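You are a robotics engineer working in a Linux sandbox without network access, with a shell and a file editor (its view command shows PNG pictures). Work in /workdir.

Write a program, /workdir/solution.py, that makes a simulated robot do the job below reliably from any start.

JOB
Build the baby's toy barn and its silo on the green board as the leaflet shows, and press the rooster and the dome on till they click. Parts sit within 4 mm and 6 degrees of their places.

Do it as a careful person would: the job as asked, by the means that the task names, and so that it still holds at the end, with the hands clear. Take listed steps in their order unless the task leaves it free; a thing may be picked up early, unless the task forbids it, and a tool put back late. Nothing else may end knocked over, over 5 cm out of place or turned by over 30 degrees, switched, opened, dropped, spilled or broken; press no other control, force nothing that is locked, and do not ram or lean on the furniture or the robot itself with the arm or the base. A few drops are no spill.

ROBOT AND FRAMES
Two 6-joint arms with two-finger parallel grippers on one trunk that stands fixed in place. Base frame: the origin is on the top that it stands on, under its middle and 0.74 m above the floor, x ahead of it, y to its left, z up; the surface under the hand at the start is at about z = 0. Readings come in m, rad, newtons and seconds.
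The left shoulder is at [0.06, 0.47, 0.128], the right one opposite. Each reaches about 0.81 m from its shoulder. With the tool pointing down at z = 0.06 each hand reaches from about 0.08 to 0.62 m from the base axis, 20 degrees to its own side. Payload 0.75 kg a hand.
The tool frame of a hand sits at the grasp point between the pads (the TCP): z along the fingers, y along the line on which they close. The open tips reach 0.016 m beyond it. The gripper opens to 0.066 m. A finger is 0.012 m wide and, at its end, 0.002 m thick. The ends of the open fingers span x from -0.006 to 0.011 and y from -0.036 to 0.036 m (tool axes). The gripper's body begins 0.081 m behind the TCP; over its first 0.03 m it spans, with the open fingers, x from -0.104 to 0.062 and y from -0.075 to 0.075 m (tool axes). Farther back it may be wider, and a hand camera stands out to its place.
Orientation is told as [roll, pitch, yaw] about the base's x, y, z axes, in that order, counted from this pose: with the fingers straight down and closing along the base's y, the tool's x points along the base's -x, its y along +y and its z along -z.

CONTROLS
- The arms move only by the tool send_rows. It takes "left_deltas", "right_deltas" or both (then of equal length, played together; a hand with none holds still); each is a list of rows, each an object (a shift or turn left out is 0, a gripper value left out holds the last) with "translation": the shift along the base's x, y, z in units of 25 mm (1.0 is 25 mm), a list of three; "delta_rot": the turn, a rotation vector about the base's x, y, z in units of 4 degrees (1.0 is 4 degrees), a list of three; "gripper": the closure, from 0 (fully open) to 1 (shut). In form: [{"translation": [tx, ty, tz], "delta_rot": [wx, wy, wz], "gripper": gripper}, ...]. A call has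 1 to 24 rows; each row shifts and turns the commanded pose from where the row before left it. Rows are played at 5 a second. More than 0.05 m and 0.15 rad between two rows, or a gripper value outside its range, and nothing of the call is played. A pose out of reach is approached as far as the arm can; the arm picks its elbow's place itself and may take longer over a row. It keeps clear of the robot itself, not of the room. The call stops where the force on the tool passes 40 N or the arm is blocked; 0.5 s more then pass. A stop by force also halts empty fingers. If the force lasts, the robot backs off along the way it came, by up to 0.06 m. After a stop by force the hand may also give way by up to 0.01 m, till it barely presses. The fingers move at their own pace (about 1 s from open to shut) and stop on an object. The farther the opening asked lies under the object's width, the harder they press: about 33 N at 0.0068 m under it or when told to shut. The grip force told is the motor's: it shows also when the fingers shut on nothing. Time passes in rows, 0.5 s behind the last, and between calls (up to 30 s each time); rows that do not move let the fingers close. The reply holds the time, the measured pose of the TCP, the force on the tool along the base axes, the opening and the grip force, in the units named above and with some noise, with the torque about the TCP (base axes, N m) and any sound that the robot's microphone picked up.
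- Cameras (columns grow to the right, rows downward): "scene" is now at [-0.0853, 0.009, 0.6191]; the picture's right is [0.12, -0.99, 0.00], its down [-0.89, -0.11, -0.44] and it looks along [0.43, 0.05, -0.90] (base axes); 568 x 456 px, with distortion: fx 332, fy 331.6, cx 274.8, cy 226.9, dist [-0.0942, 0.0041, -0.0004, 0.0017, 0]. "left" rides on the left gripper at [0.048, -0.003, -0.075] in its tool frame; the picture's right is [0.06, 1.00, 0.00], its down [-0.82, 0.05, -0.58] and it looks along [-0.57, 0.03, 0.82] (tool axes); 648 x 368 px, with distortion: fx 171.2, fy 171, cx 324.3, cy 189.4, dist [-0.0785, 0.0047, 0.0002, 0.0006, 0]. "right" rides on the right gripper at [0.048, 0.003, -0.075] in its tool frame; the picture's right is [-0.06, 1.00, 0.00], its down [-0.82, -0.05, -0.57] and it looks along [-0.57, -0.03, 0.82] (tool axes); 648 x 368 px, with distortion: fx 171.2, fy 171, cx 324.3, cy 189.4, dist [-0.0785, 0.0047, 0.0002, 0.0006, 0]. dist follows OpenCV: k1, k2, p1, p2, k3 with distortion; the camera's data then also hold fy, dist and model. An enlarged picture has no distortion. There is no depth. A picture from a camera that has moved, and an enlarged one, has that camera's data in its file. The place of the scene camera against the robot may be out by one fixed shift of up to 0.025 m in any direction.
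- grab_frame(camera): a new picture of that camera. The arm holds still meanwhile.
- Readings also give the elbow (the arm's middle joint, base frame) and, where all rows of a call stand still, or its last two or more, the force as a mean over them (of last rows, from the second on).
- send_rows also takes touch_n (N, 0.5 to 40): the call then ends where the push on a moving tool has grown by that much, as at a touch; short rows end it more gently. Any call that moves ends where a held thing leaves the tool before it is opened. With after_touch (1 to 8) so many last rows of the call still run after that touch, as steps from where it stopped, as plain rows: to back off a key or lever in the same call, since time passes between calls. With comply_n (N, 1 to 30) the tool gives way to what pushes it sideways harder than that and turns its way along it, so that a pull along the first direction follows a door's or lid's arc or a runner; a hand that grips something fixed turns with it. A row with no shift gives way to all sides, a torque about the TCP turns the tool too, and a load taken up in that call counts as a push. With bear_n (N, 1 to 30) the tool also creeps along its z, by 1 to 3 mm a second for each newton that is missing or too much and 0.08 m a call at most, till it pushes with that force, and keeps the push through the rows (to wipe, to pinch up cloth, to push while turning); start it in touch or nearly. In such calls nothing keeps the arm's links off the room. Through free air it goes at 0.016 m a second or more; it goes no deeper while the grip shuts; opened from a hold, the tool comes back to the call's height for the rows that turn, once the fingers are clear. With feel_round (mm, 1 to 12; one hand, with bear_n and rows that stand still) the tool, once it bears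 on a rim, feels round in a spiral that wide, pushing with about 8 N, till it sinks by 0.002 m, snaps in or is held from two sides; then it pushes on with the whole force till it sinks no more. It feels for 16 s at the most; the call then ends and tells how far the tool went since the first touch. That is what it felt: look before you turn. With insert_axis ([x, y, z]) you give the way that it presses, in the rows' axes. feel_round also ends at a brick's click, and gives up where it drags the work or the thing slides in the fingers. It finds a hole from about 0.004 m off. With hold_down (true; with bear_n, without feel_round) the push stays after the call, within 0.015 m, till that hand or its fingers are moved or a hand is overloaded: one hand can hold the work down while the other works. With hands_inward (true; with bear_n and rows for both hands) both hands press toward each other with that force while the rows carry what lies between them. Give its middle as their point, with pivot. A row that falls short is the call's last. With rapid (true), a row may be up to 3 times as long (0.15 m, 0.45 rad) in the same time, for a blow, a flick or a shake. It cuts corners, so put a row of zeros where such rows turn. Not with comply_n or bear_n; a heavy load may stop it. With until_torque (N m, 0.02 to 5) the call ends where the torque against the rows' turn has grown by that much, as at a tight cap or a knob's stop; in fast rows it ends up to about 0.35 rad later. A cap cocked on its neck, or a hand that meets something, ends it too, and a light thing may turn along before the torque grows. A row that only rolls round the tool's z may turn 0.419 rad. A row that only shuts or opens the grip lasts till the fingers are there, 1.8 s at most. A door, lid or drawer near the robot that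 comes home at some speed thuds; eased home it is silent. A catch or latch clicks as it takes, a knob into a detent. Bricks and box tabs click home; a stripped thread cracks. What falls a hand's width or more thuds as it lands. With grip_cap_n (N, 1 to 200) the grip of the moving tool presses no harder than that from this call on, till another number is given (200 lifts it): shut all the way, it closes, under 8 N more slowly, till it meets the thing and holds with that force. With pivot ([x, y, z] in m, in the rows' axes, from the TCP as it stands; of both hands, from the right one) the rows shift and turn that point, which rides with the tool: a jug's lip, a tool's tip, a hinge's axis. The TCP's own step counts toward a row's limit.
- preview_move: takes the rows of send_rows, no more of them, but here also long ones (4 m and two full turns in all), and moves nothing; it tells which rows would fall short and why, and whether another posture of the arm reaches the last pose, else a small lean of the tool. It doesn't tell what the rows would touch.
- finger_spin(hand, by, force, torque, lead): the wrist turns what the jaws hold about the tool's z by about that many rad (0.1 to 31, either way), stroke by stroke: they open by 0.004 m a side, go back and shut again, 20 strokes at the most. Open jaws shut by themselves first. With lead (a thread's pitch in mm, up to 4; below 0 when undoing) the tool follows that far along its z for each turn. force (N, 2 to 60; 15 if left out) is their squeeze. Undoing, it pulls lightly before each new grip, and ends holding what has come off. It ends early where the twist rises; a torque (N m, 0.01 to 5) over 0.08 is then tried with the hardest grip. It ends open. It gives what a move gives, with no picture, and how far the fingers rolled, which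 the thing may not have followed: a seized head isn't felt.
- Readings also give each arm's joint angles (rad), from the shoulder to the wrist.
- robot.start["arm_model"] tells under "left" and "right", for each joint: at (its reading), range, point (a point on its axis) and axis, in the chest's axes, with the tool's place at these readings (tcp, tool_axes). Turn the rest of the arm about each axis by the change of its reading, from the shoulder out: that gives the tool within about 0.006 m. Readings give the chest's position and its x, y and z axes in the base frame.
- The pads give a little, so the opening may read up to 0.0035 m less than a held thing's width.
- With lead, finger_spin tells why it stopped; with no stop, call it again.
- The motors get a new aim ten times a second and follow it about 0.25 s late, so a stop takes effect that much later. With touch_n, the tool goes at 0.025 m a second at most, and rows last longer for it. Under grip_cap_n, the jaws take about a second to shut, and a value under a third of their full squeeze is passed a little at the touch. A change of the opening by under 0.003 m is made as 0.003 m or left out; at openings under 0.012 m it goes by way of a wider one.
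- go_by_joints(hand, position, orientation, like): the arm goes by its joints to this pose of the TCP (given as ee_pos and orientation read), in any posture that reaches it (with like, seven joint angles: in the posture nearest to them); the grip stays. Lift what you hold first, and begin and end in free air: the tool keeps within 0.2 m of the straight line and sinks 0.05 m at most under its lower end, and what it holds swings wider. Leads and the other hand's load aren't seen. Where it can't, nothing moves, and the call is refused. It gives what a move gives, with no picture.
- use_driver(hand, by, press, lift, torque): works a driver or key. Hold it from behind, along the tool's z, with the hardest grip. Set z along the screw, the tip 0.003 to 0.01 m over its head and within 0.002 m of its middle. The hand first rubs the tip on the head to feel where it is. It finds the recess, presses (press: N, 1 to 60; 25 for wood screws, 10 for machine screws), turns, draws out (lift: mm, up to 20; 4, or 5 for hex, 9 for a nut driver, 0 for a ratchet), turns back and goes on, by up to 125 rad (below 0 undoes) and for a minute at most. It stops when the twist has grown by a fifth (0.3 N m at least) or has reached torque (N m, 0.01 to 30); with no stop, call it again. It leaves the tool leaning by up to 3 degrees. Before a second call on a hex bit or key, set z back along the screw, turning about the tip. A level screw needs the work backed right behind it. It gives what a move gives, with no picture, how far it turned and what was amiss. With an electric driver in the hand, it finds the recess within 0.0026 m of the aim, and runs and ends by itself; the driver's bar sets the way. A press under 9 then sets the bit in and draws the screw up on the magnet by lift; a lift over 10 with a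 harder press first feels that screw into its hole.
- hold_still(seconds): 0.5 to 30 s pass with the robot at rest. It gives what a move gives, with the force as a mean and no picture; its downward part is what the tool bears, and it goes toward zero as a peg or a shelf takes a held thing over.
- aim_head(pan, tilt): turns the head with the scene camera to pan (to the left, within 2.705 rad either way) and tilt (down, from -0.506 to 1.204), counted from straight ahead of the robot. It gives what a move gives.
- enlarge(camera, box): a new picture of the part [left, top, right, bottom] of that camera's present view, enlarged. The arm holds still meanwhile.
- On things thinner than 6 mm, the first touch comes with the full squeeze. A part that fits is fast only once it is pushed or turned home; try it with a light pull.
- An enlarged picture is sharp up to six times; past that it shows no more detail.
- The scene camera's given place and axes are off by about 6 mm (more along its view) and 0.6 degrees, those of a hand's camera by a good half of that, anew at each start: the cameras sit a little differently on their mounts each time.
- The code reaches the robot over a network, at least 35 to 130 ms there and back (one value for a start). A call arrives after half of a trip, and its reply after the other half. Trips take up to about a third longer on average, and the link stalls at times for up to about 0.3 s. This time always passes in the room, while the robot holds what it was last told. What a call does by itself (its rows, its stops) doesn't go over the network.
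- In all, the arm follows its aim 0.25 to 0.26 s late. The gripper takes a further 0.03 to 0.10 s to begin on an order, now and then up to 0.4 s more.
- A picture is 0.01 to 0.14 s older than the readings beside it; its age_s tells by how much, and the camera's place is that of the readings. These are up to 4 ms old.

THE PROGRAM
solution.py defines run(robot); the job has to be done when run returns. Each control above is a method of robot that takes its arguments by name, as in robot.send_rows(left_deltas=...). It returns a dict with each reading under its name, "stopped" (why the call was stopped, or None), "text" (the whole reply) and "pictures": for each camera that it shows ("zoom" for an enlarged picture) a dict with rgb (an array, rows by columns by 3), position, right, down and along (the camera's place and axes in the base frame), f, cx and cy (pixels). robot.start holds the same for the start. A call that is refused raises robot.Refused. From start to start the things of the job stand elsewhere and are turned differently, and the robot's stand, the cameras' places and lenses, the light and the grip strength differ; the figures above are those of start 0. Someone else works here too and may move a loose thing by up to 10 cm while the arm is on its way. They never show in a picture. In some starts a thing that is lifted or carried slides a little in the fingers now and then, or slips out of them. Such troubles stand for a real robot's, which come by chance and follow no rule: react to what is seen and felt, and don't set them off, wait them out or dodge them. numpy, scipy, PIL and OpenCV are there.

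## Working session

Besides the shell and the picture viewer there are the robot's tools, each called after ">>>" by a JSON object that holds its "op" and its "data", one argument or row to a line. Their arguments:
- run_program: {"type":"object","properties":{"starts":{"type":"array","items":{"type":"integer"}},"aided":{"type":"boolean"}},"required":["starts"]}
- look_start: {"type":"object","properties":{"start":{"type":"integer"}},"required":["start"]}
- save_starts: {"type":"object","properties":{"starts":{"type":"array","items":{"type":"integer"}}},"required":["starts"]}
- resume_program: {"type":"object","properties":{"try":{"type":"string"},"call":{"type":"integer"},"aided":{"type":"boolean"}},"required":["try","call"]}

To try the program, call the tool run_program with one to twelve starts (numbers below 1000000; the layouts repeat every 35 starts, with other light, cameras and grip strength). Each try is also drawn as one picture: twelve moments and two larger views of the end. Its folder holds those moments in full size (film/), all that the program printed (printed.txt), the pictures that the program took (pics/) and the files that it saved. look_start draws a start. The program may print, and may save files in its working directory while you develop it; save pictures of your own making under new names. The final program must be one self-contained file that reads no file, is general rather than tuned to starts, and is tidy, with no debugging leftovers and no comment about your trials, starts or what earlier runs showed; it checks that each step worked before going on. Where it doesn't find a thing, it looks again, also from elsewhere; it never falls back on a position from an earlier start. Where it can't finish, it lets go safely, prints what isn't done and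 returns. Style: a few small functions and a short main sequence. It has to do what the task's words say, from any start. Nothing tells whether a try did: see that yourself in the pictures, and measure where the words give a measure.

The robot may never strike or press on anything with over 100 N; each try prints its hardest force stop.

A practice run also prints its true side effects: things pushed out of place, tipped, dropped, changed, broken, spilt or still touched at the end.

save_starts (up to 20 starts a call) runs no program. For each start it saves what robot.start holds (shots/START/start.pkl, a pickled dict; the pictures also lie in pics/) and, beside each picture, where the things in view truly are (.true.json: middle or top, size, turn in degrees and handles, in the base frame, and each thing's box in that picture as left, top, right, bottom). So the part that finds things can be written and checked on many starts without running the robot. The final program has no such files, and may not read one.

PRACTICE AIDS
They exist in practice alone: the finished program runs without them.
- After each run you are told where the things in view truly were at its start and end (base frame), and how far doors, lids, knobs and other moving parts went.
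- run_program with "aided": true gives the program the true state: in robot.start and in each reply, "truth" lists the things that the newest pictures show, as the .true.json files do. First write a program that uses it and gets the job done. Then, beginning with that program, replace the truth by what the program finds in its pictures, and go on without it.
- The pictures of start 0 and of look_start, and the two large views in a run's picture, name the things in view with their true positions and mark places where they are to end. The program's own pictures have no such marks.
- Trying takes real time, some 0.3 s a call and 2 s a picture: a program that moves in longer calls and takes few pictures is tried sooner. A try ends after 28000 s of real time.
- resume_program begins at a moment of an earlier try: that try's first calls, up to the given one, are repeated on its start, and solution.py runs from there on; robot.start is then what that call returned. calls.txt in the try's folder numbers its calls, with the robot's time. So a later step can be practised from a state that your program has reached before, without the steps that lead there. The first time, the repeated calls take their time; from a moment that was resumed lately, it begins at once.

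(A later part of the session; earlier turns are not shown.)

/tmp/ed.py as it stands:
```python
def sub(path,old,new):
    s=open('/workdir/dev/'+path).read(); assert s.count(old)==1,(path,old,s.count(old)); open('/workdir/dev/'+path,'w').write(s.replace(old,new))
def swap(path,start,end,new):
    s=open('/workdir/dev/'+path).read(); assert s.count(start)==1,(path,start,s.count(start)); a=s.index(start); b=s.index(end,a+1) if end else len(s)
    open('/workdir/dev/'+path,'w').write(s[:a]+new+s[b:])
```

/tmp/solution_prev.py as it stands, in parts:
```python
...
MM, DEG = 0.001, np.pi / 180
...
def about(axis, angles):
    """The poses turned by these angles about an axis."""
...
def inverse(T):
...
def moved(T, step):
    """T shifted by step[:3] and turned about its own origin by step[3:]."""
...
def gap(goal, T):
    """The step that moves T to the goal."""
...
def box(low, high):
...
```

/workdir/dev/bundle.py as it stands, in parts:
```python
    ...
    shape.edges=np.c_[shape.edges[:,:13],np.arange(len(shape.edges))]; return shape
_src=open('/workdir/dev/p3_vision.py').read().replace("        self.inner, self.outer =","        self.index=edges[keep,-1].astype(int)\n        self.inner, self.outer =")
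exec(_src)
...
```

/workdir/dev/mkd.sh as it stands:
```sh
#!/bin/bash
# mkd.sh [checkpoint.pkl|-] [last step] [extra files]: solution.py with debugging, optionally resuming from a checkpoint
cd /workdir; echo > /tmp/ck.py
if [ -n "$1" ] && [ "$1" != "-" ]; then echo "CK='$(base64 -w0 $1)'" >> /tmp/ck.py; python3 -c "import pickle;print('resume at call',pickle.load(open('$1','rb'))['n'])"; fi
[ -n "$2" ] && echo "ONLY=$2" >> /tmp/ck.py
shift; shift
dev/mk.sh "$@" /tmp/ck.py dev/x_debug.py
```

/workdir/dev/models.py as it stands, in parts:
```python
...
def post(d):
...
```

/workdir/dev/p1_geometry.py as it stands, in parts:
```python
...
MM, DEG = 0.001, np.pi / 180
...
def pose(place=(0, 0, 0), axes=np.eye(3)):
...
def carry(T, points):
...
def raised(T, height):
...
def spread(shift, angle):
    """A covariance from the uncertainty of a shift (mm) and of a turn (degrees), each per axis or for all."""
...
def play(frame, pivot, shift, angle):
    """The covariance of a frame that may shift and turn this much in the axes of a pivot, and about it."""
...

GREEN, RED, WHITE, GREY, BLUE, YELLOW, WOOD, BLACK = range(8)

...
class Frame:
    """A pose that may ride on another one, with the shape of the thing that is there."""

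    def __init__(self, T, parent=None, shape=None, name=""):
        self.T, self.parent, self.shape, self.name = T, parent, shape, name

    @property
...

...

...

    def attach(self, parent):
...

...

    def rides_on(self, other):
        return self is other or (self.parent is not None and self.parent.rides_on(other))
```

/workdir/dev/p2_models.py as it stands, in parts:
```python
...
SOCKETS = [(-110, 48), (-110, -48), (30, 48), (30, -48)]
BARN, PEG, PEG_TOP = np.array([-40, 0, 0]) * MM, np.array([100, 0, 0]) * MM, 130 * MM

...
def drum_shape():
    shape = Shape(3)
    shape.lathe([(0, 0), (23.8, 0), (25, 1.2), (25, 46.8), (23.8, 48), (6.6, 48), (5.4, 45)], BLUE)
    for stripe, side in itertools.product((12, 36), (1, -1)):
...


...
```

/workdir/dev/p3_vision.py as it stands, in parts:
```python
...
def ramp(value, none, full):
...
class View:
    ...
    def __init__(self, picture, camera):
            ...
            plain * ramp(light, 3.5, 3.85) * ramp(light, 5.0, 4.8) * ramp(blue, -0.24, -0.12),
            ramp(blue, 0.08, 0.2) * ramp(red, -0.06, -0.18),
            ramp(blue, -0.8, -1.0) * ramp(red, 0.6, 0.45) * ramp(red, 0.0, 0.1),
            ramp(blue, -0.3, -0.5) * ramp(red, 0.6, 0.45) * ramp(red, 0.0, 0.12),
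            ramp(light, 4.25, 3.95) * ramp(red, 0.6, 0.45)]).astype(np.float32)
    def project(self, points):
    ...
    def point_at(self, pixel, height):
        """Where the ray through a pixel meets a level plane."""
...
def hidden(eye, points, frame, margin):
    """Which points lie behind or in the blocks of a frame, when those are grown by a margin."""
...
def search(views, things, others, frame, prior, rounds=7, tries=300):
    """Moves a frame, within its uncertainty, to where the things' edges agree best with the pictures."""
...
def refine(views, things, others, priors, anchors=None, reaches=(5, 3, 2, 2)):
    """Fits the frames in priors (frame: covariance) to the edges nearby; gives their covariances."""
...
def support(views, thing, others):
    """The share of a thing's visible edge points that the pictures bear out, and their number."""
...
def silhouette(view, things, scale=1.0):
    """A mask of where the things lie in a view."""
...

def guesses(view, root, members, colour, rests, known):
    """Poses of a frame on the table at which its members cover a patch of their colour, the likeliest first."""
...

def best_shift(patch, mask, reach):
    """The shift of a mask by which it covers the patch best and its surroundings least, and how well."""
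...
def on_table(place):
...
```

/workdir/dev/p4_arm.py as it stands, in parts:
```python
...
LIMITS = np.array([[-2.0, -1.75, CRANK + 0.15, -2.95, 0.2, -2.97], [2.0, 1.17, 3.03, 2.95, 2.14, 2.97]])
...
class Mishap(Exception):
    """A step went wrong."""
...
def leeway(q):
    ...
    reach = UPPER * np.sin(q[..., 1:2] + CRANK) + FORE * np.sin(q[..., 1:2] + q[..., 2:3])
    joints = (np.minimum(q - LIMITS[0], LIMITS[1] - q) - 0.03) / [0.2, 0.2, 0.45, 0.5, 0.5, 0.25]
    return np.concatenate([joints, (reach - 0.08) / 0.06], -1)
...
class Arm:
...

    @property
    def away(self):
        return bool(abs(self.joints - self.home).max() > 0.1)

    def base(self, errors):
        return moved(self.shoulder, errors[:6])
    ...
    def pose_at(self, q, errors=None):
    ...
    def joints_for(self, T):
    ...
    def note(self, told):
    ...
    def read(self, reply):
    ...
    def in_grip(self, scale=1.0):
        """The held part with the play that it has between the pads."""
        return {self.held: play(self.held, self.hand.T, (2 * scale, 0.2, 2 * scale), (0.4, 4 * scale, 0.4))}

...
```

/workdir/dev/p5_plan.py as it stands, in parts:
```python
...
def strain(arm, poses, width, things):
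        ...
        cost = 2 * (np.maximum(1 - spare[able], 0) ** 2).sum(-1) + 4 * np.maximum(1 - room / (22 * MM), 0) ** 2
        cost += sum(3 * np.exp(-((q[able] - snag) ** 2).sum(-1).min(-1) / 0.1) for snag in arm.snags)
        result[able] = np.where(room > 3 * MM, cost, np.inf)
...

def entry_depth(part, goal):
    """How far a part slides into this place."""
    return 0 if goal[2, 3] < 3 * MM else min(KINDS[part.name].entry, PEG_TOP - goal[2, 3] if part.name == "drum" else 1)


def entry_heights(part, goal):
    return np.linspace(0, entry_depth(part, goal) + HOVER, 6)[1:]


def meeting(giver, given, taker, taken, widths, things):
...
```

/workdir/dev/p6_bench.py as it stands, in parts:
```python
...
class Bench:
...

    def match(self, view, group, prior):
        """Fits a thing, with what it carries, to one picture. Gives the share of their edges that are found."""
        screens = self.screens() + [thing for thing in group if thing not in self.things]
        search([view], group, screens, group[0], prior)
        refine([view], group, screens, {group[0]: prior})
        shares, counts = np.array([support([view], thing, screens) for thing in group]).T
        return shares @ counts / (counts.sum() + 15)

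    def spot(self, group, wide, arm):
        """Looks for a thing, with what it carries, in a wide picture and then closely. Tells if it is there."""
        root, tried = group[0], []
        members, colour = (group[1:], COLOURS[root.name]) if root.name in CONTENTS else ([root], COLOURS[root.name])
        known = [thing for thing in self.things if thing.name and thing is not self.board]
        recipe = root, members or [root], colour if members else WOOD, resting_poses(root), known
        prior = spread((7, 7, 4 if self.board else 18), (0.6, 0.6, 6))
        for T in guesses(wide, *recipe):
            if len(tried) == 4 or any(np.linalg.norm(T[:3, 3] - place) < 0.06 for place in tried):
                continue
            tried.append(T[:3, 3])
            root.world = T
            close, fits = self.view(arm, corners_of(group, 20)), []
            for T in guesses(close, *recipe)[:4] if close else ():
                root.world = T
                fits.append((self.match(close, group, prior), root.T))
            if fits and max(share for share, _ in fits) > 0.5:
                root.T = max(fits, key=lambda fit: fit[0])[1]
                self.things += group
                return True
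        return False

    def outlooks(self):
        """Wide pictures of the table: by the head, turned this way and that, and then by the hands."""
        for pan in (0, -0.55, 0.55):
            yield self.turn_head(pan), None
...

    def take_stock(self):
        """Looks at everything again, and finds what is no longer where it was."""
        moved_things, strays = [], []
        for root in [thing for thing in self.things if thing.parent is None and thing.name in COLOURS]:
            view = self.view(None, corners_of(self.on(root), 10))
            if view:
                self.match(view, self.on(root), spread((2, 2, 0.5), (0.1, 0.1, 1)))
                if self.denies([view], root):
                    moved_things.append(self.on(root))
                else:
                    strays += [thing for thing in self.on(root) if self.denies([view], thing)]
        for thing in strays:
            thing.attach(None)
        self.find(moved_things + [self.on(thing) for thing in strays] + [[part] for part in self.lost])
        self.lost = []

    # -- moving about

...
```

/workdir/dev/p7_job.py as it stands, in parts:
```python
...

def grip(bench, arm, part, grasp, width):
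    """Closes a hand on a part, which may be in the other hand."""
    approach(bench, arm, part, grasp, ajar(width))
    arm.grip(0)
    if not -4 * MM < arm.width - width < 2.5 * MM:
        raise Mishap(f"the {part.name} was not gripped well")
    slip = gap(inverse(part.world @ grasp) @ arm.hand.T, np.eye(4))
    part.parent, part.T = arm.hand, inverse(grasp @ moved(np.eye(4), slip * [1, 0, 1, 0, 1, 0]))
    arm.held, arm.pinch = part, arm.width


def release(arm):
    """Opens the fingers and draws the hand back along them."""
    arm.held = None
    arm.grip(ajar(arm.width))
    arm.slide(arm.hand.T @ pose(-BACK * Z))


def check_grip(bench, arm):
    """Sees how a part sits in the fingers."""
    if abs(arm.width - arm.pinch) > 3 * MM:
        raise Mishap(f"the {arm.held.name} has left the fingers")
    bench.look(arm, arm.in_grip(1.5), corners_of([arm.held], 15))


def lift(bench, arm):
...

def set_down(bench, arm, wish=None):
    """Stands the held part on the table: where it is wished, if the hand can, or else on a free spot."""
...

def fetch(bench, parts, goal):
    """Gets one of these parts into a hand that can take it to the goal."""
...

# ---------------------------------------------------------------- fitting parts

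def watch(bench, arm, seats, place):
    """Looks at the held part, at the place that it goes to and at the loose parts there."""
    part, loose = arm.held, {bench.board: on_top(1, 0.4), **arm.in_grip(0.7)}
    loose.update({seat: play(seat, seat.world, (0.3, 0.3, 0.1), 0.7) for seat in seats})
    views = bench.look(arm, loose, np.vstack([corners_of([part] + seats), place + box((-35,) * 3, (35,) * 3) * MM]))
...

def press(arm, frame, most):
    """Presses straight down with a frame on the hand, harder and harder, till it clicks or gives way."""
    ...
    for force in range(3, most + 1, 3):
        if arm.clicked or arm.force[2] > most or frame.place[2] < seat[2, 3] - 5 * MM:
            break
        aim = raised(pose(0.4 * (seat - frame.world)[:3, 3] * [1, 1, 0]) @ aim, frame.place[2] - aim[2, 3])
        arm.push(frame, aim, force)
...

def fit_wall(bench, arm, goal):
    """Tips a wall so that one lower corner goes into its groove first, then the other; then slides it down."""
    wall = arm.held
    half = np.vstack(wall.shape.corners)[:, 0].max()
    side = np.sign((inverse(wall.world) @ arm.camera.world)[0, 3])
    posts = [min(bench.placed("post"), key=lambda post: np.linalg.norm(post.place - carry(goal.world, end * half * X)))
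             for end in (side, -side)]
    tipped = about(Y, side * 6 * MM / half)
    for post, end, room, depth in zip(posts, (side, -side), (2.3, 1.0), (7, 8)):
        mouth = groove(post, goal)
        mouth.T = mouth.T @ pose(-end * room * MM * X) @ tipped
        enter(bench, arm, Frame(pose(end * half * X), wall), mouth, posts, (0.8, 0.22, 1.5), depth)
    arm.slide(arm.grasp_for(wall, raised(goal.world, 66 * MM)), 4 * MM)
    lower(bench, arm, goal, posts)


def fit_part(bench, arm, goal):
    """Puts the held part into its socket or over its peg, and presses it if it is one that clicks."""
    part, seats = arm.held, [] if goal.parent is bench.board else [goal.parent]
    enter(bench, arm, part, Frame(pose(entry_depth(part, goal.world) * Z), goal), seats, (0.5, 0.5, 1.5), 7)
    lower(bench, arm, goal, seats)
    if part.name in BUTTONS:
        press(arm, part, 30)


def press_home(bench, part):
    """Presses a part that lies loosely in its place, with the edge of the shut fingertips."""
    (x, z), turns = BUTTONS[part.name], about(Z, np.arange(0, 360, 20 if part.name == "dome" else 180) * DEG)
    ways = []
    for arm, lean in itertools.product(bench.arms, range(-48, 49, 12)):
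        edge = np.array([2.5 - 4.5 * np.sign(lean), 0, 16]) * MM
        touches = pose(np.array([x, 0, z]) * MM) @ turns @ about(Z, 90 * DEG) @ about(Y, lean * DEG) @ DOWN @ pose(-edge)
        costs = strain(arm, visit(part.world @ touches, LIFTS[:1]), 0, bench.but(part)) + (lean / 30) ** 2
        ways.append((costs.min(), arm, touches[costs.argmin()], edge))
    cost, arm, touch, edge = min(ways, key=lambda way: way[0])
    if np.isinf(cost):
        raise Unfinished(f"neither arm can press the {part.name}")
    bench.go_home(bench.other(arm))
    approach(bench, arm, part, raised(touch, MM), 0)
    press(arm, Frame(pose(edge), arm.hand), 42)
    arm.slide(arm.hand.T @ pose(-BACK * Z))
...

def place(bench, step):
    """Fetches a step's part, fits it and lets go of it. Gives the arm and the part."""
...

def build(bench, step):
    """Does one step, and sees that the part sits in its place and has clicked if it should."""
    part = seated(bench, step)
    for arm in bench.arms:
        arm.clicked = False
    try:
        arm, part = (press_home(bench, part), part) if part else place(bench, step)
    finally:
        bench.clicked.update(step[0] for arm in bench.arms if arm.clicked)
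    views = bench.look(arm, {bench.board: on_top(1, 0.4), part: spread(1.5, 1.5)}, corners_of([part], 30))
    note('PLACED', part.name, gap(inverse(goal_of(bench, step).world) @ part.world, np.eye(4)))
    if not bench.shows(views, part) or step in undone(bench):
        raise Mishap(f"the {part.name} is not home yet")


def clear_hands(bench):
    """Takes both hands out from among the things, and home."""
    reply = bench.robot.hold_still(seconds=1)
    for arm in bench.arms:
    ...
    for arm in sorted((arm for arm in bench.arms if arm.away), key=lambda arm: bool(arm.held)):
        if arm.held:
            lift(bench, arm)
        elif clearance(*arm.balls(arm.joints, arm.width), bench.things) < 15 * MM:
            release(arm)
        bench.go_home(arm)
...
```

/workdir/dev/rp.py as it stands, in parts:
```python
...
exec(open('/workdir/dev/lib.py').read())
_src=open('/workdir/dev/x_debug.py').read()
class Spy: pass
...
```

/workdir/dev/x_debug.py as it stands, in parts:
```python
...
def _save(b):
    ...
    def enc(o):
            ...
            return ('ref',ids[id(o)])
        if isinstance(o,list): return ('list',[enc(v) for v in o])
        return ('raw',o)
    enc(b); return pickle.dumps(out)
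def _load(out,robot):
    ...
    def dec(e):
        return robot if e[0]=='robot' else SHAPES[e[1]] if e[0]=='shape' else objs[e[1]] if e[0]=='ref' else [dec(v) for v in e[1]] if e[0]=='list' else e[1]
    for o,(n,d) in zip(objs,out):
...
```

View /workdir/view/a.jpg

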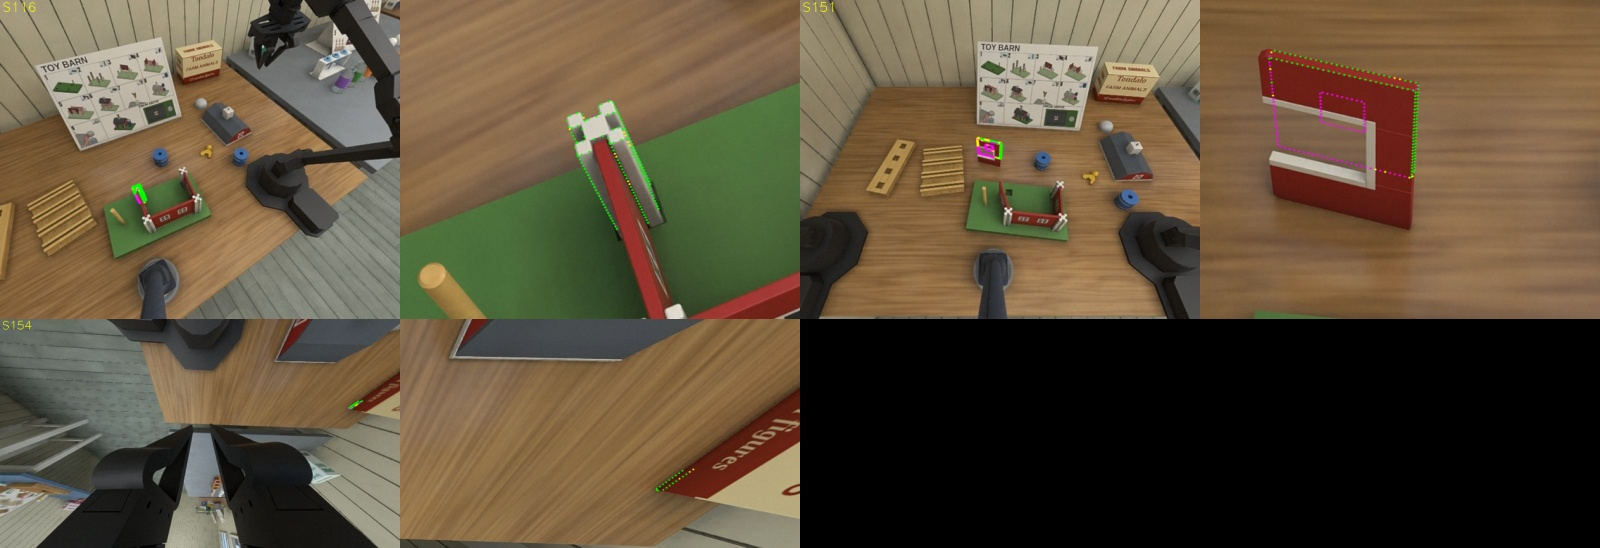

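```bash
cd /workdir; mkdir -p bak; cp -r dev bak/dev_023; cat > /tmp/e1.py <<'E'
exec(open('/tmp/ed.py').read())
# ---- colours
sub('p1_geometry.py','GREEN, RED, WHITE, GREY, BLUE, YELLOW, WOOD, BLACK = range(8)','GREEN, RED, WHITE, GREY, BLUE, SLATE, YELLOW, WOOD, BLACK = range(9)')
sub('p3_vision.py','''            ramp(blue, 0.08, 0.2) * ramp(red, -0.06, -0.18),
''','''            ramp(blue, 0.08, 0.2) * ramp(red, -0.06, -0.18),
            ramp(blue, -0.24, -0.08) * ramp(red, 0.02, -0.1),
''')
sub('p2_models.py','''(6.6, 48), (5.4, 45)], BLUE)''','''(6.6, 48), (5.4, 45)], SLATE)''')
sub('p1_geometry.py','''    """A pose that may ride on another one, with the shape of the thing that is there."""

''','''    """A pose that may ride on another one, with the shape of the thing that is there."""

    haunts = ()     # the frames at which the thing may well turn up if it is missed

''')
sub('p1_geometry.py','''    def rides_on(self, other):''','''    @property
    def root(self):
        return self if self.parent is None else self.parent.root

    def rides_on(self, other):''')
sub('x_debug.py',"""        if isinstance(o,list): return ('list',[enc(v) for v in o])
""","""        if isinstance(o,list): return ('list',[enc(v) for v in o])
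        if isinstance(o,tuple): return ('tuple',[enc(v) for v in o])
""")
sub('x_debug.py',"""if e[0]=='list' else e[1]""","""if e[0]=='list' else tuple(dec(v) for v in e[1]) if e[0]=='tuple' else e[1]""")
# ---- guesses on boards
swap('p3_vision.py','def guesses(','def best_shift(','''def guesses(view, root, members, colour, rests, known, bases):
    """Poses of a frame at rest at which its members cover a patch of their colour, the likeliest first.

    The known things don't count as patches. The frame rests on the table, or on one of the bases.
    """
    patch = view.colours[..., colour] * (1 - cv2.dilate(silhouette(view, known), np.ones((3, 3), np.uint8)))
    _, _, facts, centres = cv2.connectedComponentsWithStats((patch > 0.5).astype(np.uint8))
    root.world = np.eye(4)
    corners = np.vstack([member.corners for member in members])
    middle, size = (corners.min(0) + corners.max(0)) / 2, np.linalg.norm(np.ptp(corners, axis=0))
    places, found = [], []
    for blob in 1 + np.argsort(-facts[1:, cv2.CC_STAT_AREA])[:40]:
        place = view.point_at(centres[blob], middle[2])
        span = size * view.f / view.project(place)[1]
        if (len(places) == 5 or facts[blob, cv2.CC_STAT_AREA] < (span / 12) ** 2 or not on_table(place)
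                or any(np.linalg.norm(place - other) < size / 3 for other in places)):
            continue
        places.append(place)
        scale = min(1.0, 60 / span)
        small = cv2.resize(patch, np.rint(view.size * scale).astype(int), interpolation=cv2.INTER_AREA)
        for rest in rests:
            above = view.point_at(centres[blob], carry(rest, middle)[2] + BASE_TOP)
            if any(hidden(above, above[None] * [1, 1, 0], base, 0)[0] for base in bases):
                rest = raised(rest, BASE_TOP)
            height = carry(rest, middle)[2]
            centre = view.point_at(centres[blob], height)
            root.world = pose(centre - carry(rest, middle)) @ rest
            mask = silhouette(view, members, scale)
            if mask.sum() > 8:
                score, shift = best_shift(small, mask, int(span * scale / 2))
                found.append((score, pose(view.point_at(centres[blob] + shift / scale, height) - centre) @ root.world))
    return [T for score, T in sorted(found, key=lambda guess: -guess[0]) if score > 0.15]


''')
sub('p2_models.py','BARN, PEG, PEG_TOP = np.array([-40, 0, 0]) * MM, np.array([100, 0, 0]) * MM, 130 * MM','''PEG, PEG_TOP = np.array([100, 0, 0]) * MM, 130 * MM
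BASES, BASE_TOP = ("board", "stand", "holder"), 22 * MM     # the flat things that others stand in, and their height''')
# ---- arm
sub('p4_arm.py','''    joints = (np.minimum(q - LIMITS[0], LIMITS[1] - q) - 0.03) / [0.2, 0.2, 0.45, 0.5, 0.5, 0.25]''','''    joints = (np.minimum(q - LIMITS[0], LIMITS[1] - q) - 0.03) / [0.2, 0.2, 0.45, 0.5, 0.5, 0.25]''')
sub('p4_arm.py','''        return {self.held: play(self.held, self.hand.T, (2 * scale, 0.2, 2 * scale), (0.4, 4 * scale, 0.4))}''','''        part, roll = self.held, 4 * scale * (self.held.name == "rooster" and self.pinch > 10 * MM)
        between_pads = play(part, self.hand.T, (2 * scale, 0.2, 2 * scale), (0.4, 4 * scale, 0.4))
        return {part: between_pads + play(part, part.world, 0, (0, 0, roll))}''')
sub('p4_arm.py','''        """The held part with the play that it has between the pads."""''','''        """The held part with the play that it has between the pads, where the rooster's round foot may roll."""''')
# ---- plan
sub('p5_plan.py','''        cost += sum(3 * np.exp(''','''        cost += 7 * np.maximum((1 - q[able][..., 2].min(-1)) / 0.6, 0) ** 2      # a stretched arm steers badly
        cost += sum(3 * np.exp(''')
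swap('p5_plan.py','def entry_depth(','def entry_heights','''def entry_depth(part, goal):
    """How far a part slides into this place: not at all on the table, and in a base up to its top."""
    height = goal[2, 3]
    if height < BASE_TOP / 2:
        return 0 if height < 3 * MM else BASE_TOP - height
    return PEG_TOP - height if part.name == "drum" else KINDS[part.name].entry


''')
# ---- bench
swap('p6_bench.py','    def match(self','    def outlooks','''    def match(self, view, group, prior):
        """Fits a thing, with what it carries, to one picture. Gives the share of their edges that are found."""
        screens = self.screens() + [thing for thing in group if thing not in self.things]
        search([view], group, screens, group[0], prior)
        refine([view], group, screens, {group[0]: prior})
        shares, counts = np.array([support([view], thing, screens) for thing in group]).T
        return shares @ counts / (counts.sum() + 25)

    def spot(self, group, wide, arm):
        """Looks for a thing, with what it carries, in a wide picture and then closely. Tells if it is there."""
        root, tried = group[0], []
        root.parent, members = None, group[1:] if root.name in CONTENTS else [root]
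        bases = [thing for thing in self.things if thing.name in BASES and root.name not in BASES]
        known = [thing for thing in self.but(*bases) if thing.name]
        recipe = root, members or [root], COLOURS[root.name] if members else WOOD, resting_poses(root), known, bases
        haunts = [(haunt.world, spread(4, 2)) for haunt in root.haunts]
        prior = spread((7, 7, 4 if self.board else 18), (0.6, 0.6, 6))
        for T in [T for T, _ in haunts] + guesses(wide, *recipe):
            if len(tried) == 4 + len(haunts) or any(np.linalg.norm(T[:3, 3] - place) < 0.06 for place in tried):
                continue
            tried.append(T[:3, 3])
            root.world = T
            close, fits = self.view(arm, corners_of(group, 20)), []
            for root.T, doubt in haunts + [(T, prior) for T in guesses(close, *recipe)[:4]] if close else ():
                fits.append((self.match(close, group, doubt), root.T))
            if fits and max(share for share, _ in fits) > 0.5:
                root.T = max(fits, key=lambda fit: fit[0])[1]
                root.attach(next((h.parent for h in root.haunts if np.linalg.norm(h.place - root.place) < 0.015), None))
                self.things += group
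                return True
        return False

''')
swap('p6_bench.py','    def take_stock(self','    # -- moving about','''    def take_stock(self):
        """Looks at everything again, and finds what is no longer where it was."""
        missed = []
        for root in [thing for thing in self.things if thing.parent is None and thing.name in COLOURS]:
            if view := self.view(None, corners_of(self.on(root), 10)):
                self.match(view, self.on(root), spread((2, 2, 0.5), (0.1, 0.1, 1)))
                gone = [thing for thing in self.on(root) if self.denies([view], thing)]
                missed += [root] if root in gone else gone
        for thing in missed:
            thing.haunts = (Frame(thing.T, thing.parent),) + thing.haunts[-1:]
            thing.attach(None)
        groups = [[thing] + [rider for rider in self.on(thing) if rider is not thing] for thing in missed]
        groups, self.lost = groups + [[part] for part in self.lost], []
        self.find(groups)

''')
E
python3 /tmp/e1.py; grep -n 'BARN\b' dev/p*.py | head
```

```text
(no output)
```

```bash
cd /workdir; cat > /tmp/e2.py <<'E'
exec(open('/tmp/ed.py').read())
sub('p6_bench.py','if thing.name in BASES and root.name not in BASES]','if thing.name in BASES and root.haunts and root.name not in BASES]')
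swap('p7_job.py','def grip(bench','def check_grip','''def grip(bench, arm, part, grasp, width):
    """Closes a hand on a part, which may be in the other hand."""
    approach(bench, arm, part, grasp, ajar(width))
    try:
        arm.grip(0)
    except Mishap:      # the robot halts if the part slides out of the other hand as this one takes it
        for each in bench.arms:
            each.sync()
        arm.grip(0)
    if not -4 * MM < arm.width - width < 2.5 * MM:
        raise Mishap(f"the {part.name} was not gripped well")
    slip = gap(inverse(part.world @ grasp) @ arm.hand.T, np.eye(4))
    part.haunts = part.haunts if bench.other(arm).held else (Frame(part.T, part.parent),)
    part.parent, part.T = arm.hand, inverse(grasp @ moved(np.eye(4), slip * [1, 0, 1, 0, 1, 0]))
    arm.held, arm.pinch = part, arm.width


def release(arm):
    """Opens the fingers and draws the hand back along them."""
    width, arm.held = arm.pinch if arm.held else arm.width, None
    arm.grip(ajar(width))
    arm.slide(arm.hand.T @ pose(-BACK * Z))


''')
swap('p7_job.py','def set_down(','def fetch(','''def resting_places(bench, part):
    """Where a part can be put aside: a wall in a free slot of its stand, anything else on the table."""
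    if "wall" not in part.name:
        spots = free_spots(part, bench.but(part))[:12]
        return [Frame(spot @ rest) for rest in [np.eye(4)] + resting_poses(part)[::9] for spot in spots]
    stand = next(thing for thing in bench.things if thing.name == "stand")
    slots = [Frame(pose(np.array(place) * MM), stand) for _, place in CONTENTS["stand"]]
    return [slot for slot in slots if all(np.linalg.norm(slot.place - wall.place) > 0.01 for wall in bench.on(stand))]


def set_down(bench, arm, wish=None):
    """Puts the held part aside: where it is wished, if the hand can, or else on a free spot."""
    part = arm.held
    spots = ([] if wish is None else [Frame(wish)]) + resting_places(bench, part)
    if spots and spots[0].parent:
        arm = choose_hand(bench, arm, spots[0].world)
    spot = next((spot for spot in spots if np.isfinite(best_turn(bench, arm, spot.world)[0])), None)
    if spot is None:
        raise Unfinished(f"there is no spot for the {part.name}")
    if spot.parent:
        return put(bench, arm, spot)
    spot = spot.T @ best_turn(bench, arm, spot.T)[1]
    bench.travel(arm, arm.joints_for(arm.grasp_for(part, raised(spot, HOVER))))
    check_grip(bench, arm)
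    arm.slide(arm.grasp_for(part, raised(spot, GAP)), 6 * MM)
    arm.settle(raised(spot, -MM), part, (3, 3, 1.2), 1, 8)
    part.parent, part.T = None, raised(part.world, spot[2, 3] - part.place[2])
    release(arm)


''')
swap('p7_job.py','def watch(','def press(arm','''def watch(bench, arm, goal, seats, place):
    """Looks at the held part, at a place on its way to the goal and at the loose parts there."""
    part, loose = arm.held, {goal.root: on_top(1, 0.4), **arm.in_grip(0.7)}
    loose.update({seat: play(seat, seat.world, (0.3, 0.3, 0.1), 0.7) for seat in seats})
    views = bench.look(arm, loose, np.vstack([corners_of([part] + seats), place + box((-35,) * 3, (35,) * 3) * MM]))
    if bench.denies(views, part) or bench.denies(views, goal.root):
        raise Mishap(f"the {goal.root.name} or the {part.name} is not where it was")


def arrive(bench, arm, goal):
    """Brings the held part over its goal, and the other hand's camera beside it."""
    part, base = arm.held, goal.root
    bench.travel(arm, arm.joints_for(arm.grasp_for(part, raised(goal.world, entry_heights(part, goal.world)[-1]))))
    bench.stand_by(arm, visit(arm.grasp_for(part, goal.world), entry_heights(part, goal.world)))
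    views = bench.look(arm, {base: on_top(3, 1), **arm.in_grip(1.5)}, corners_of([base, part]))
    if not bench.shows(views, base) or not bench.shows(views, part):
        raise Mishap(f"the {base.name} or the {part.name} is not where it was")


def offset(frame, T):
    """The step, in the axes of a pose, from that pose to a frame."""
    return gap(inverse(T) @ frame.world, np.eye(4))


def inside(entry):
    x, y, z = offset(entry.tip, entry.mouth.world)[:3] / MM
    return z < -2.5 and abs(x) < 6 and abs(y) < 3


def enter(bench, arm, goal, entries, seats, shift):
    """Brings each tip in turn over its mouth, this exactly (mm), and lowers it in. What isn't in is tried anew."""
    part, shift, checks, sinks = arm.held, np.array(shift), 0, []
    for _ in range(24):
        if not (entries_left := list(itertools.dropwhile(inside, entries))):
            return
        if np.isinf(best_turn(bench, arm, goal.world)[0]):
            raise Mishap(f"the {part.name} has slid too far in the fingers")
        tip, mouth, depth = entries_left[0]
        aim = mouth.world @ pose(ASIDE[sinks.count(tip) % len(ASIDE)] * np.minimum(3 * shift, 1.3) * MM)
        above = arm.arc(arm.joints_for(arm.grasp_for(tip, aim)), GAP)
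        hover = arm.pose_at(above) @ inverse(arm.hand.T) @ tip.world
        miss = abs(offset(tip, hover))
        note('   miss', len(entries_left), offset(tip, hover))
        if checks > 4 or checks and (miss[:3] < [1.5, 1.5, 2] * shift * MM).all() and miss[3:].max() < 3 * DEG:
            arm.sink(tip.place[2] - mouth.place[2] + depth * MM)
            checks, sinks = 0, sinks + [tip]
        else:
            if (rise := max(entry.mouth.place[2] - entry.tip.place[2] for entry in entries_left)) > -MM:
                arm.slide(raised(arm.hand.T, rise + GAP + 2 * MM), 6 * MM)
            if abs(offset(tip, hover)[:3]).max() > GAP or miss[3:].max() > 3 * DEG:
                arm.slide(arm.grasp_for(tip, hover), 6 * MM)
            arm.settle(hover, tip, shift, (1.5, 1.5, 0.6))
            checks += 1
        watch(bench, arm, goal, seats, mouth.place)
        note('   sunk' if not checks else '   at', offset(tip, mouth.world), 'F', arm.force)
    raise Mishap(f"the {part.name} did not go in")


def lower(bench, arm, goal, seats):
    """Slides the held part down by sight, and eases it where it binds. Tells whether it got to its place."""
    part, aim, height, binds = arm.held, np.inf, np.inf, 0
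    while True:
        before, (*aside, height) = height, offset(part, goal.world)[:3]
        note('   lower', offset(part, goal.world), 'F', arm.force)
        if height < 2.5 * MM or binds == 3:
            return height < 4 * MM
        if height > min(aim + 6 * MM, before - MM) or np.linalg.norm(aside) > 2.3 * MM:
            binds += 1
            arm.settle(raised(goal.world, height + 2 * MM), part, (0.7, 0.7, 2), 1, 6)
        aim = height - 25 * MM if height > 30 * MM else -MM
        arm.slide(arm.grasp_for(part, raised(goal.world, aim)), 5 * MM)
        watch(bench, arm, goal, seats, goal.place)


''')
sub('p7_job.py','''seat[2, 3] - 5 * MM:''','''seat[2, 3] - 4 * MM:''')
sub('p7_job.py','''pose(0.4 * (seat - frame.world)''','''pose(0.6 * (seat - frame.world)''')
swap('p7_job.py','def fit_wall(','def press_home(','''def fit_wall(bench, arm, goal):
    """Tips a wall so that one lower corner goes into its groove first, then the other; then slides it down."""
    wall, posts, entries = arm.held, [], []
    half = np.vstack(wall.shape.corners)[:, 0].max()
    side = np.sign((inverse(wall.world) @ arm.camera.world)[0, 3])
    for end, room, depth in ((side, 2.3, 8), (-side, 1.0, 8)):
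        corner = end * half * X
        posts.append(min(bench.placed("post"), key=lambda post: np.linalg.norm(post.place - carry(goal.world, corner))))
        mouth = groove(posts[-1], goal)
        mouth.T = mouth.T @ pose(-end * room * MM * X) @ about(Y, side * min(7.5 * MM / half, 8.5 * DEG))
        entries.append(Entry(Frame(pose(corner), wall), mouth, depth))
    enter(bench, arm, goal, entries, posts, (0.8, 0.22, 1.5))
    arm.slide(arm.grasp_for(wall, raised(goal.world, 66 * MM)), 4 * MM)
    lower(bench, arm, goal, posts)


def fit_part(bench, arm, goal):
    """Puts the held part into its socket or over its peg, and presses it if it is one that clicks."""
    part, seats = arm.held, [] if goal.parent is goal.root else [goal.parent]
    mouth = Frame(pose(entry_depth(part, goal.world) * Z), goal)
    enter(bench, arm, goal, [Entry(part, mouth, 7)], seats, (0.5, 0.5, 1.5))
    if lower(bench, arm, goal, seats) and part.name in BUTTONS:
        press(arm, part, 30)


def inspect(bench, arm, part, fall=0.0):
    """Sees where a part has come to rest, which may have sunk by up to so much since it was let go."""
    part.world = raised(part.world, -fall / 2)
    loose = {part.root: on_top(1, 0.4), part: spread((1.5, 1.5, 1.5 + fall / 2 / MM), 1.5)}
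    if not bench.shows(bench.look(arm, loose, corners_of([part], 30)), part):
        raise Mishap(f"the {part.name} is not where it was put")


def put(bench, arm, goal):
    """Fits the held part into its place and lets go of it."""
    part, goal.T = arm.held, goal.T @ best_turn(bench, arm, goal.world)[1]
    part.haunts += (goal,)
    arrive(bench, arm, goal)
    try:
        (fit_wall if "wall" in part.name and goal.root is bench.board else fit_part)(bench, arm, goal)
    except Mishap:
        if not arm.clicked:
            raise
    part.attach(goal.parent)
    if part.name in BUTTONS and part.place[2] < goal.place[2] + 4 * MM:
        part.world = goal.world
    release(arm)
    inspect(bench, arm, part, max(part.place[2] - goal.place[2], 0))


''')
sub('p7_job.py','''    arm.slide(arm.hand.T @ pose(-BACK * Z))
    return arm
''','''    arm.slide(arm.hand.T @ pose(-BACK * Z))
    inspect(bench, arm, part)
''')
swap('p7_job.py','def place(bench','def clear_hands','''def build(bench, step):
    """Does one step, and sees that the part sits in its place and has clicked if it should."""
    goal, used = goal_of(bench, step), [seated(bench, other) for other in STEPS]
    for arm in bench.arms:
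        arm.clicked = False
    try:
        if part := seated(bench, step):
            press_home(bench, part)
        else:
            put(bench, fetch(bench, [thing for thing in bench.but(*used) if thing.name == step[0]], goal.world), goal)
    finally:
        bench.clicked.update(step[0] for arm in bench.arms if arm.clicked)
    note('PLACED', step[0], *[offset(p, goal.world) for p in bench.placed(step[0]) if np.linalg.norm(p.place - goal.place) < 0.03])
    if step in undone(bench):
        raise Mishap(f"the {step[0]} is not home yet")


''')
sub('p7_job.py','''# ---------------------------------------------------------------- fitting parts
''','''# ---------------------------------------------------------------- fitting parts

Entry = namedtuple("Entry", "tip mouth depth")      # a frame on the held part, where it goes in, and how far (mm)
ASIDE = np.array([0 * X, 0 * X, Y, -Y, X, -X])      # to which side of a mouth a tip is aimed, from try to try

''')
sub('p7_job.py','''            if arm.held:
                set_down(bench, arm)
                bench.go_home(arm)
''','''            if arm.held:
                set_down(bench, arm)
        clear_hands(bench)
''')
E
python3 /tmp/e2.py; dev/mkd.sh - 99; sed -n 1,40p dev/u5.py
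```

```text
1991 solution.py
exec(open('/workdir/dev/lib.py').read())
class Rb: pass
for s in map(int,sys.argv[1:]):
    rb=Rb(); rb.start=pickle.load(open(f'/workdir/shots/{s}/start.pkl','rb')); arms=[Arm(rb,'left'),Arm(rb,'right')]
    tr=truth_of(s); things=true_frames(tr); B=[t for t in things if t.name=='board'][0]
    for t in tr:
        if 'leaflet' in t['name']: things.append(Frame(pose((*t['centre'][:2],0))@about(Z,t['yaw']*DEG)@pose((0,-.0965,0)),None,SHAPES['leaflet'],'leaflet'))
    things+=[Frame(np.eye(4),None,fixtures_shape()),Frame(pose(.595*Y),shape=solid(((-900, -5, 0), (900, 200, 900)), ((-900, -70, 420), (-200, 0, 900))))]+[a.foot for a in arms]
    done=[]; line=f'{s:2d}'; t0=time.time()
    for n,p,yaw in STEPS:
        goal=B.world@pose(np.array(p)*MM)@about(Z,yaw*DEG); opts=[]
        for p in things:
            if p.name==n and p not in done:
                opts.append(best_way(arms,p,goal,[t for t in things if t is not p]))
                if opts[-1].cost<1: break
        if not opts: line+=f'|{n[:3]} ?'; continue
        l=min(opts,key=price); p=l.part
        line+=f"|{n[:3]} {l.arm.name[0]}{'' if l.spot is None else 'T'}{l.cost:3.1f}"
        if l.cost>20 and l.spot is not None:
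            line+=f'(w{l.width*1000:.0f})'; p.world=l.spot; l=best_way(arms,p,goal,[t for t in things if t is not p]); line+=f'>{l.cost:.1f}'
        p.world=goal; done.append(p)
    print(line,f'{time.time()-t0:.0f}s',flush=True)
```

```bash
cd /workdir; nproc; grep -ho 'stand\[[^]]*\][^ ]*' runs/023*/log.txt | sed 's/.*\]//' | shuf -n 14 | paste -sd' '; (for g in "0 1 2 3 4 5 6 7 8" "9 10 11 12 13 14 15 16 17" "18 19 20 21 22 23 24 25 26" "27 28 29 30 31 32 33 34"; do OMP_NUM_THREADS=1 python3 dev/u5.py $g & done; wait) | sort -n
```

```text
2
0.96/405,0.85/265 0.94/142,0.89/554 0.96/271,0.95/467 0.89/422,0.66/196 0.96/496,0.57/513 0.89/128,0.90/570 0.93/315,0.87/509 0.94/404,0.82/158 0.92/327,0.91/516 0.99/490,0.89/430 0.96/495,0.68/432 0.93/280,0.86/434 0.92/195,0.92/340 0.93/401,0.91/419
 0|pos l0.1|pos l1.1|pos l2.0|pos l8.8|win l0.6|end l0.6|end l1.6|doo l0.0|roo r0.3|roo r6.9|dru l1.8|dru rT2.4|dom rT8.0 93s
 1|pos lT2.0|pos l4.5|pos l5.5|pos l0.6|win l4.6|end r3.6|end r3.3|doo r0.5|roo r0.0|roo rT11.0|dru r0.8|dru r0.1|dom r3.4 81s
 2|pos l2.4|pos l0.2|pos l0.7|pos l0.0|win l4.7|end l3.0|end l1.8|doo l0.1|roo r0.1|roo r8.4|dru r1.3|dru r0.1|dom r3.4 24s
 3|pos l2.6|pos l0.7|pos l2.7|pos l3.0|win l0.5|end l0.7|end l1.5|doo l0.0|roo r1.1|roo r6.9|dru r1.2|dru r1.1|dom r5.0 28s
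 4|pos l0.0|pos l0.3|pos l0.1|pos l2.9|win l0.5|end l3.1|end l3.5|doo r3.6|roo r0.1|roo r9.1|dru r2.6|dru r2.4|dom r4.1 24s
 5|pos l2.0|pos l2.2|pos l2.4|pos l1.6|win l0.5|end l1.0|end l1.6|doo l0.0|roo r0.6|roo r6.9|dru l0.7|dru l0.1|dom rT7.9 41s
 6|pos l0.2|pos l0.3|pos l0.6|pos l0.9|win l0.7|end l0.8|end r6.5|doo r2.0|roo r0.1|roo r7.9|dru r0.7|dru r0.1|dom r3.5 21s
 7|pos l1.7|pos l2.2|pos l3.1|pos linf|win l0.5|end l0.7|end l1.6|doo l0.0|roo l1.2|roo r6.9|dru r0.7|dru r0.3|dom r4.3 109s
 8|pos l0.0|pos l0.0|pos l0.7|pos l0.3|win l1.0|end l0.8|end r11.6|doo l0.3|roo r0.1|roo r7.5|dru r0.7|dru r0.1|dom r3.4 8s
 9|pos l1.8|pos l1.6|pos l0.3|pos l0.0|win l1.9|end l10.8|end l2.0|doo l0.3|roo r0.1|roo r7.8|dru rT3.0|dru r2.8|dom r3.9 67s
10|pos l1.3|pos l0.3|pos l0.0|pos l0.0|win l1.8|end l6.4|end l1.7|doo l0.1|roo r0.3|roo r7.4|dru l0.8|dru r1.7|dom r3.8 22s
11|pos l2.1|pos l0.3|pos l2.3|pos l0.2|win l0.5|end l0.7|end l1.7|doo l0.6|roo r1.1|roo r6.9|dru r0.7|dru r0.7|dom r4.5 19s
12|pos l0.7|pos l0.0|pos l5.1|pos l0.7|win l3.8|end l2.0|end r6.9|doo l0.4|roo r0.1|roo r7.6|dru r0.7|dru r0.1|dom r3.8 27s
13|pos l2.5|pos l2.6|pos l0.8|pos l2.7|win l0.5|end l0.7|end l1.5|doo l0.0|roo r0.7|roo r7.1|dru rT2.7|dru rT2.1|dom rT7.6 74s
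14|pos l4.6|pos lT2.0|pos l0.6|pos l8.4|win l4.6|end r4.1|end r3.1|doo r0.6|roo r0.0|roo r10.6|dru l0.7|dru rT2.6|dom r4.3 70s
15|pos l2.3|pos l2.3|pos l2.0|pos l1.1|win l0.5|end l0.7|end l1.5|doo l0.0|roo r1.3|roo r6.9|dru rT2.7|dru rT2.8|dom l3.4 70s
16|pos l0.8|pos l4.4|pos l0.5|pos l3.4|win l4.5|end l4.6|end l2.1|doo r3.2|roo r0.0|roo rT9.1|dru rT2.8|dru rT2.8|dom r3.9 85s
17|pos l0.0|pos l0.0|pos l0.7|pos l0.1|win l0.5|end l0.7|end l1.5|doo l0.1|roo r0.8|roo r6.9|dru l0.8|dru l1.2|dom rT7.4 17s
18|pos l0.4|pos l1.3|pos l0.0|pos l0.0|win l0.8|end l10.9|end l1.6|doo l0.3|roo r0.1|roo r7.8|dru l1.4|dru rT2.1|dom rT7.2 73s
19|pos l2.2|pos l2.4|pos l0.3|pos l3.0|win l0.5|end l0.7|end l1.5|doo l0.0|roo r2.1|roo r7.0|dru l0.7|dru r0.9|dom r6.1 39s
20|pos l0.0|pos l0.0|pos l0.0|pos l0.3|win l0.5|end l0.7|end l1.7|doo l0.3|roo r0.1|roo r7.1|dru r0.7|dru r0.7|dom r3.8 17s
21|pos l0.0|pos l0.0|pos l0.0|pos l0.0|win l0.5|end l0.7|end l2.3|doo l0.0|roo r0.3|roo rT35.0(w36)>6.9|dru r0.7|dru r0.1|dom r3.4 38s
22|pos l3.6|pos l0.3|pos l6.6|pos l0.3|win r2.8|end r4.4|end l4.8|doo r3.0|roo r0.0|roo rT8.8|dru r0.7|dru r0.1|dom r3.8 68s
23|pos l0.0|pos l0.0|pos l0.1|pos l0.0|win l0.6|end l0.7|end l2.0|doo l0.1|roo r0.3|roo r7.2|dru r0.7|dru r0.1|dom r3.4 19s
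24|pos l2.3|pos l2.3|pos l2.5|pos l3.8|win l0.5|end l0.7|end l1.5|doo l0.3|roo r0.9|roo rT22.9(w18)>6.8|dru r0.7|dru r0.7|dom r3.5 50s
25|pos l0.9|pos l3.0|pos l0.5|pos l7.3|win r3.5|end r1.1|end r1.3|doo r0.1|roo r0.0|roo rT10.2|dru r0.7|dru r0.1|dom r3.4 45s
26|pos l0.7|pos l0.7|pos lT2.6|pos l0.6|win l4.6|end l2.2|end l9.1|doo l1.9|roo r0.1|roo rT24.9(w18)>7.2|dru r0.7|dru r0.1|dom r3.4 64s
27|pos l2.1|pos l2.2|pos l2.1|pos l0.1|win l0.5|end l1.0|end l1.0|doo l0.0|roo r1.2|roo r6.7|dru r0.7|dru r0.1|dom r3.8 20s
28|pos l0.0|pos l0.0|pos l0.6|pos l0.3|win l1.0|end l0.7|end l15.1|doo l0.1|roo r0.3|roo l7.2|dru r0.7|dru r0.1|dom r3.5 16s
29|pos l0.0|pos l0.0|pos l0.1|pos l0.1|win l0.6|end l0.7|end l4.3|doo l0.0|roo r0.2|roo r7.5|dru r0.7|dru r0.1|dom r3.5 16s
30|pos l0.8|pos l3.6|pos l0.0|pos l0.3|win l1.0|end l10.9|end l1.9|doo l2.8|roo r0.3|roo r7.6|dru l0.7|dru rT2.1|dom rT7.9 64s
31|pos l0.0|pos l0.4|pos l0.0|pos l1.0|win l0.7|end l1.1|end l1.8|doo l4.3|roo r0.1|roo rT14.0|dru rT2.8|dru rT3.2|dom rT7.9 91s
32|pos l2.4|pos l2.4|pos l2.4|pos l1.1|win l0.5|end l0.7|end l1.5|doo l0.1|roo r1.9|roo r6.8|dru l1.6|dru rT2.1|dom l3.8 47s
33|pos l0.6|pos l2.3|pos l0.1|pos l2.6|win l2.5|end l2.1|end l1.3|doo r2.9|roo r0.1|roo rT8.9|dru rT2.9|dru rT2.9|dom r4.1 101s
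34|pos l2.8|pos l1.4|pos l0.1|pos l0.1|win l1.3|end l11.0|end l2.4|doo l2.8|roo r0.0|roo r7.5|dru l2.0|dru rT2.2|dom r3.8 66s
```

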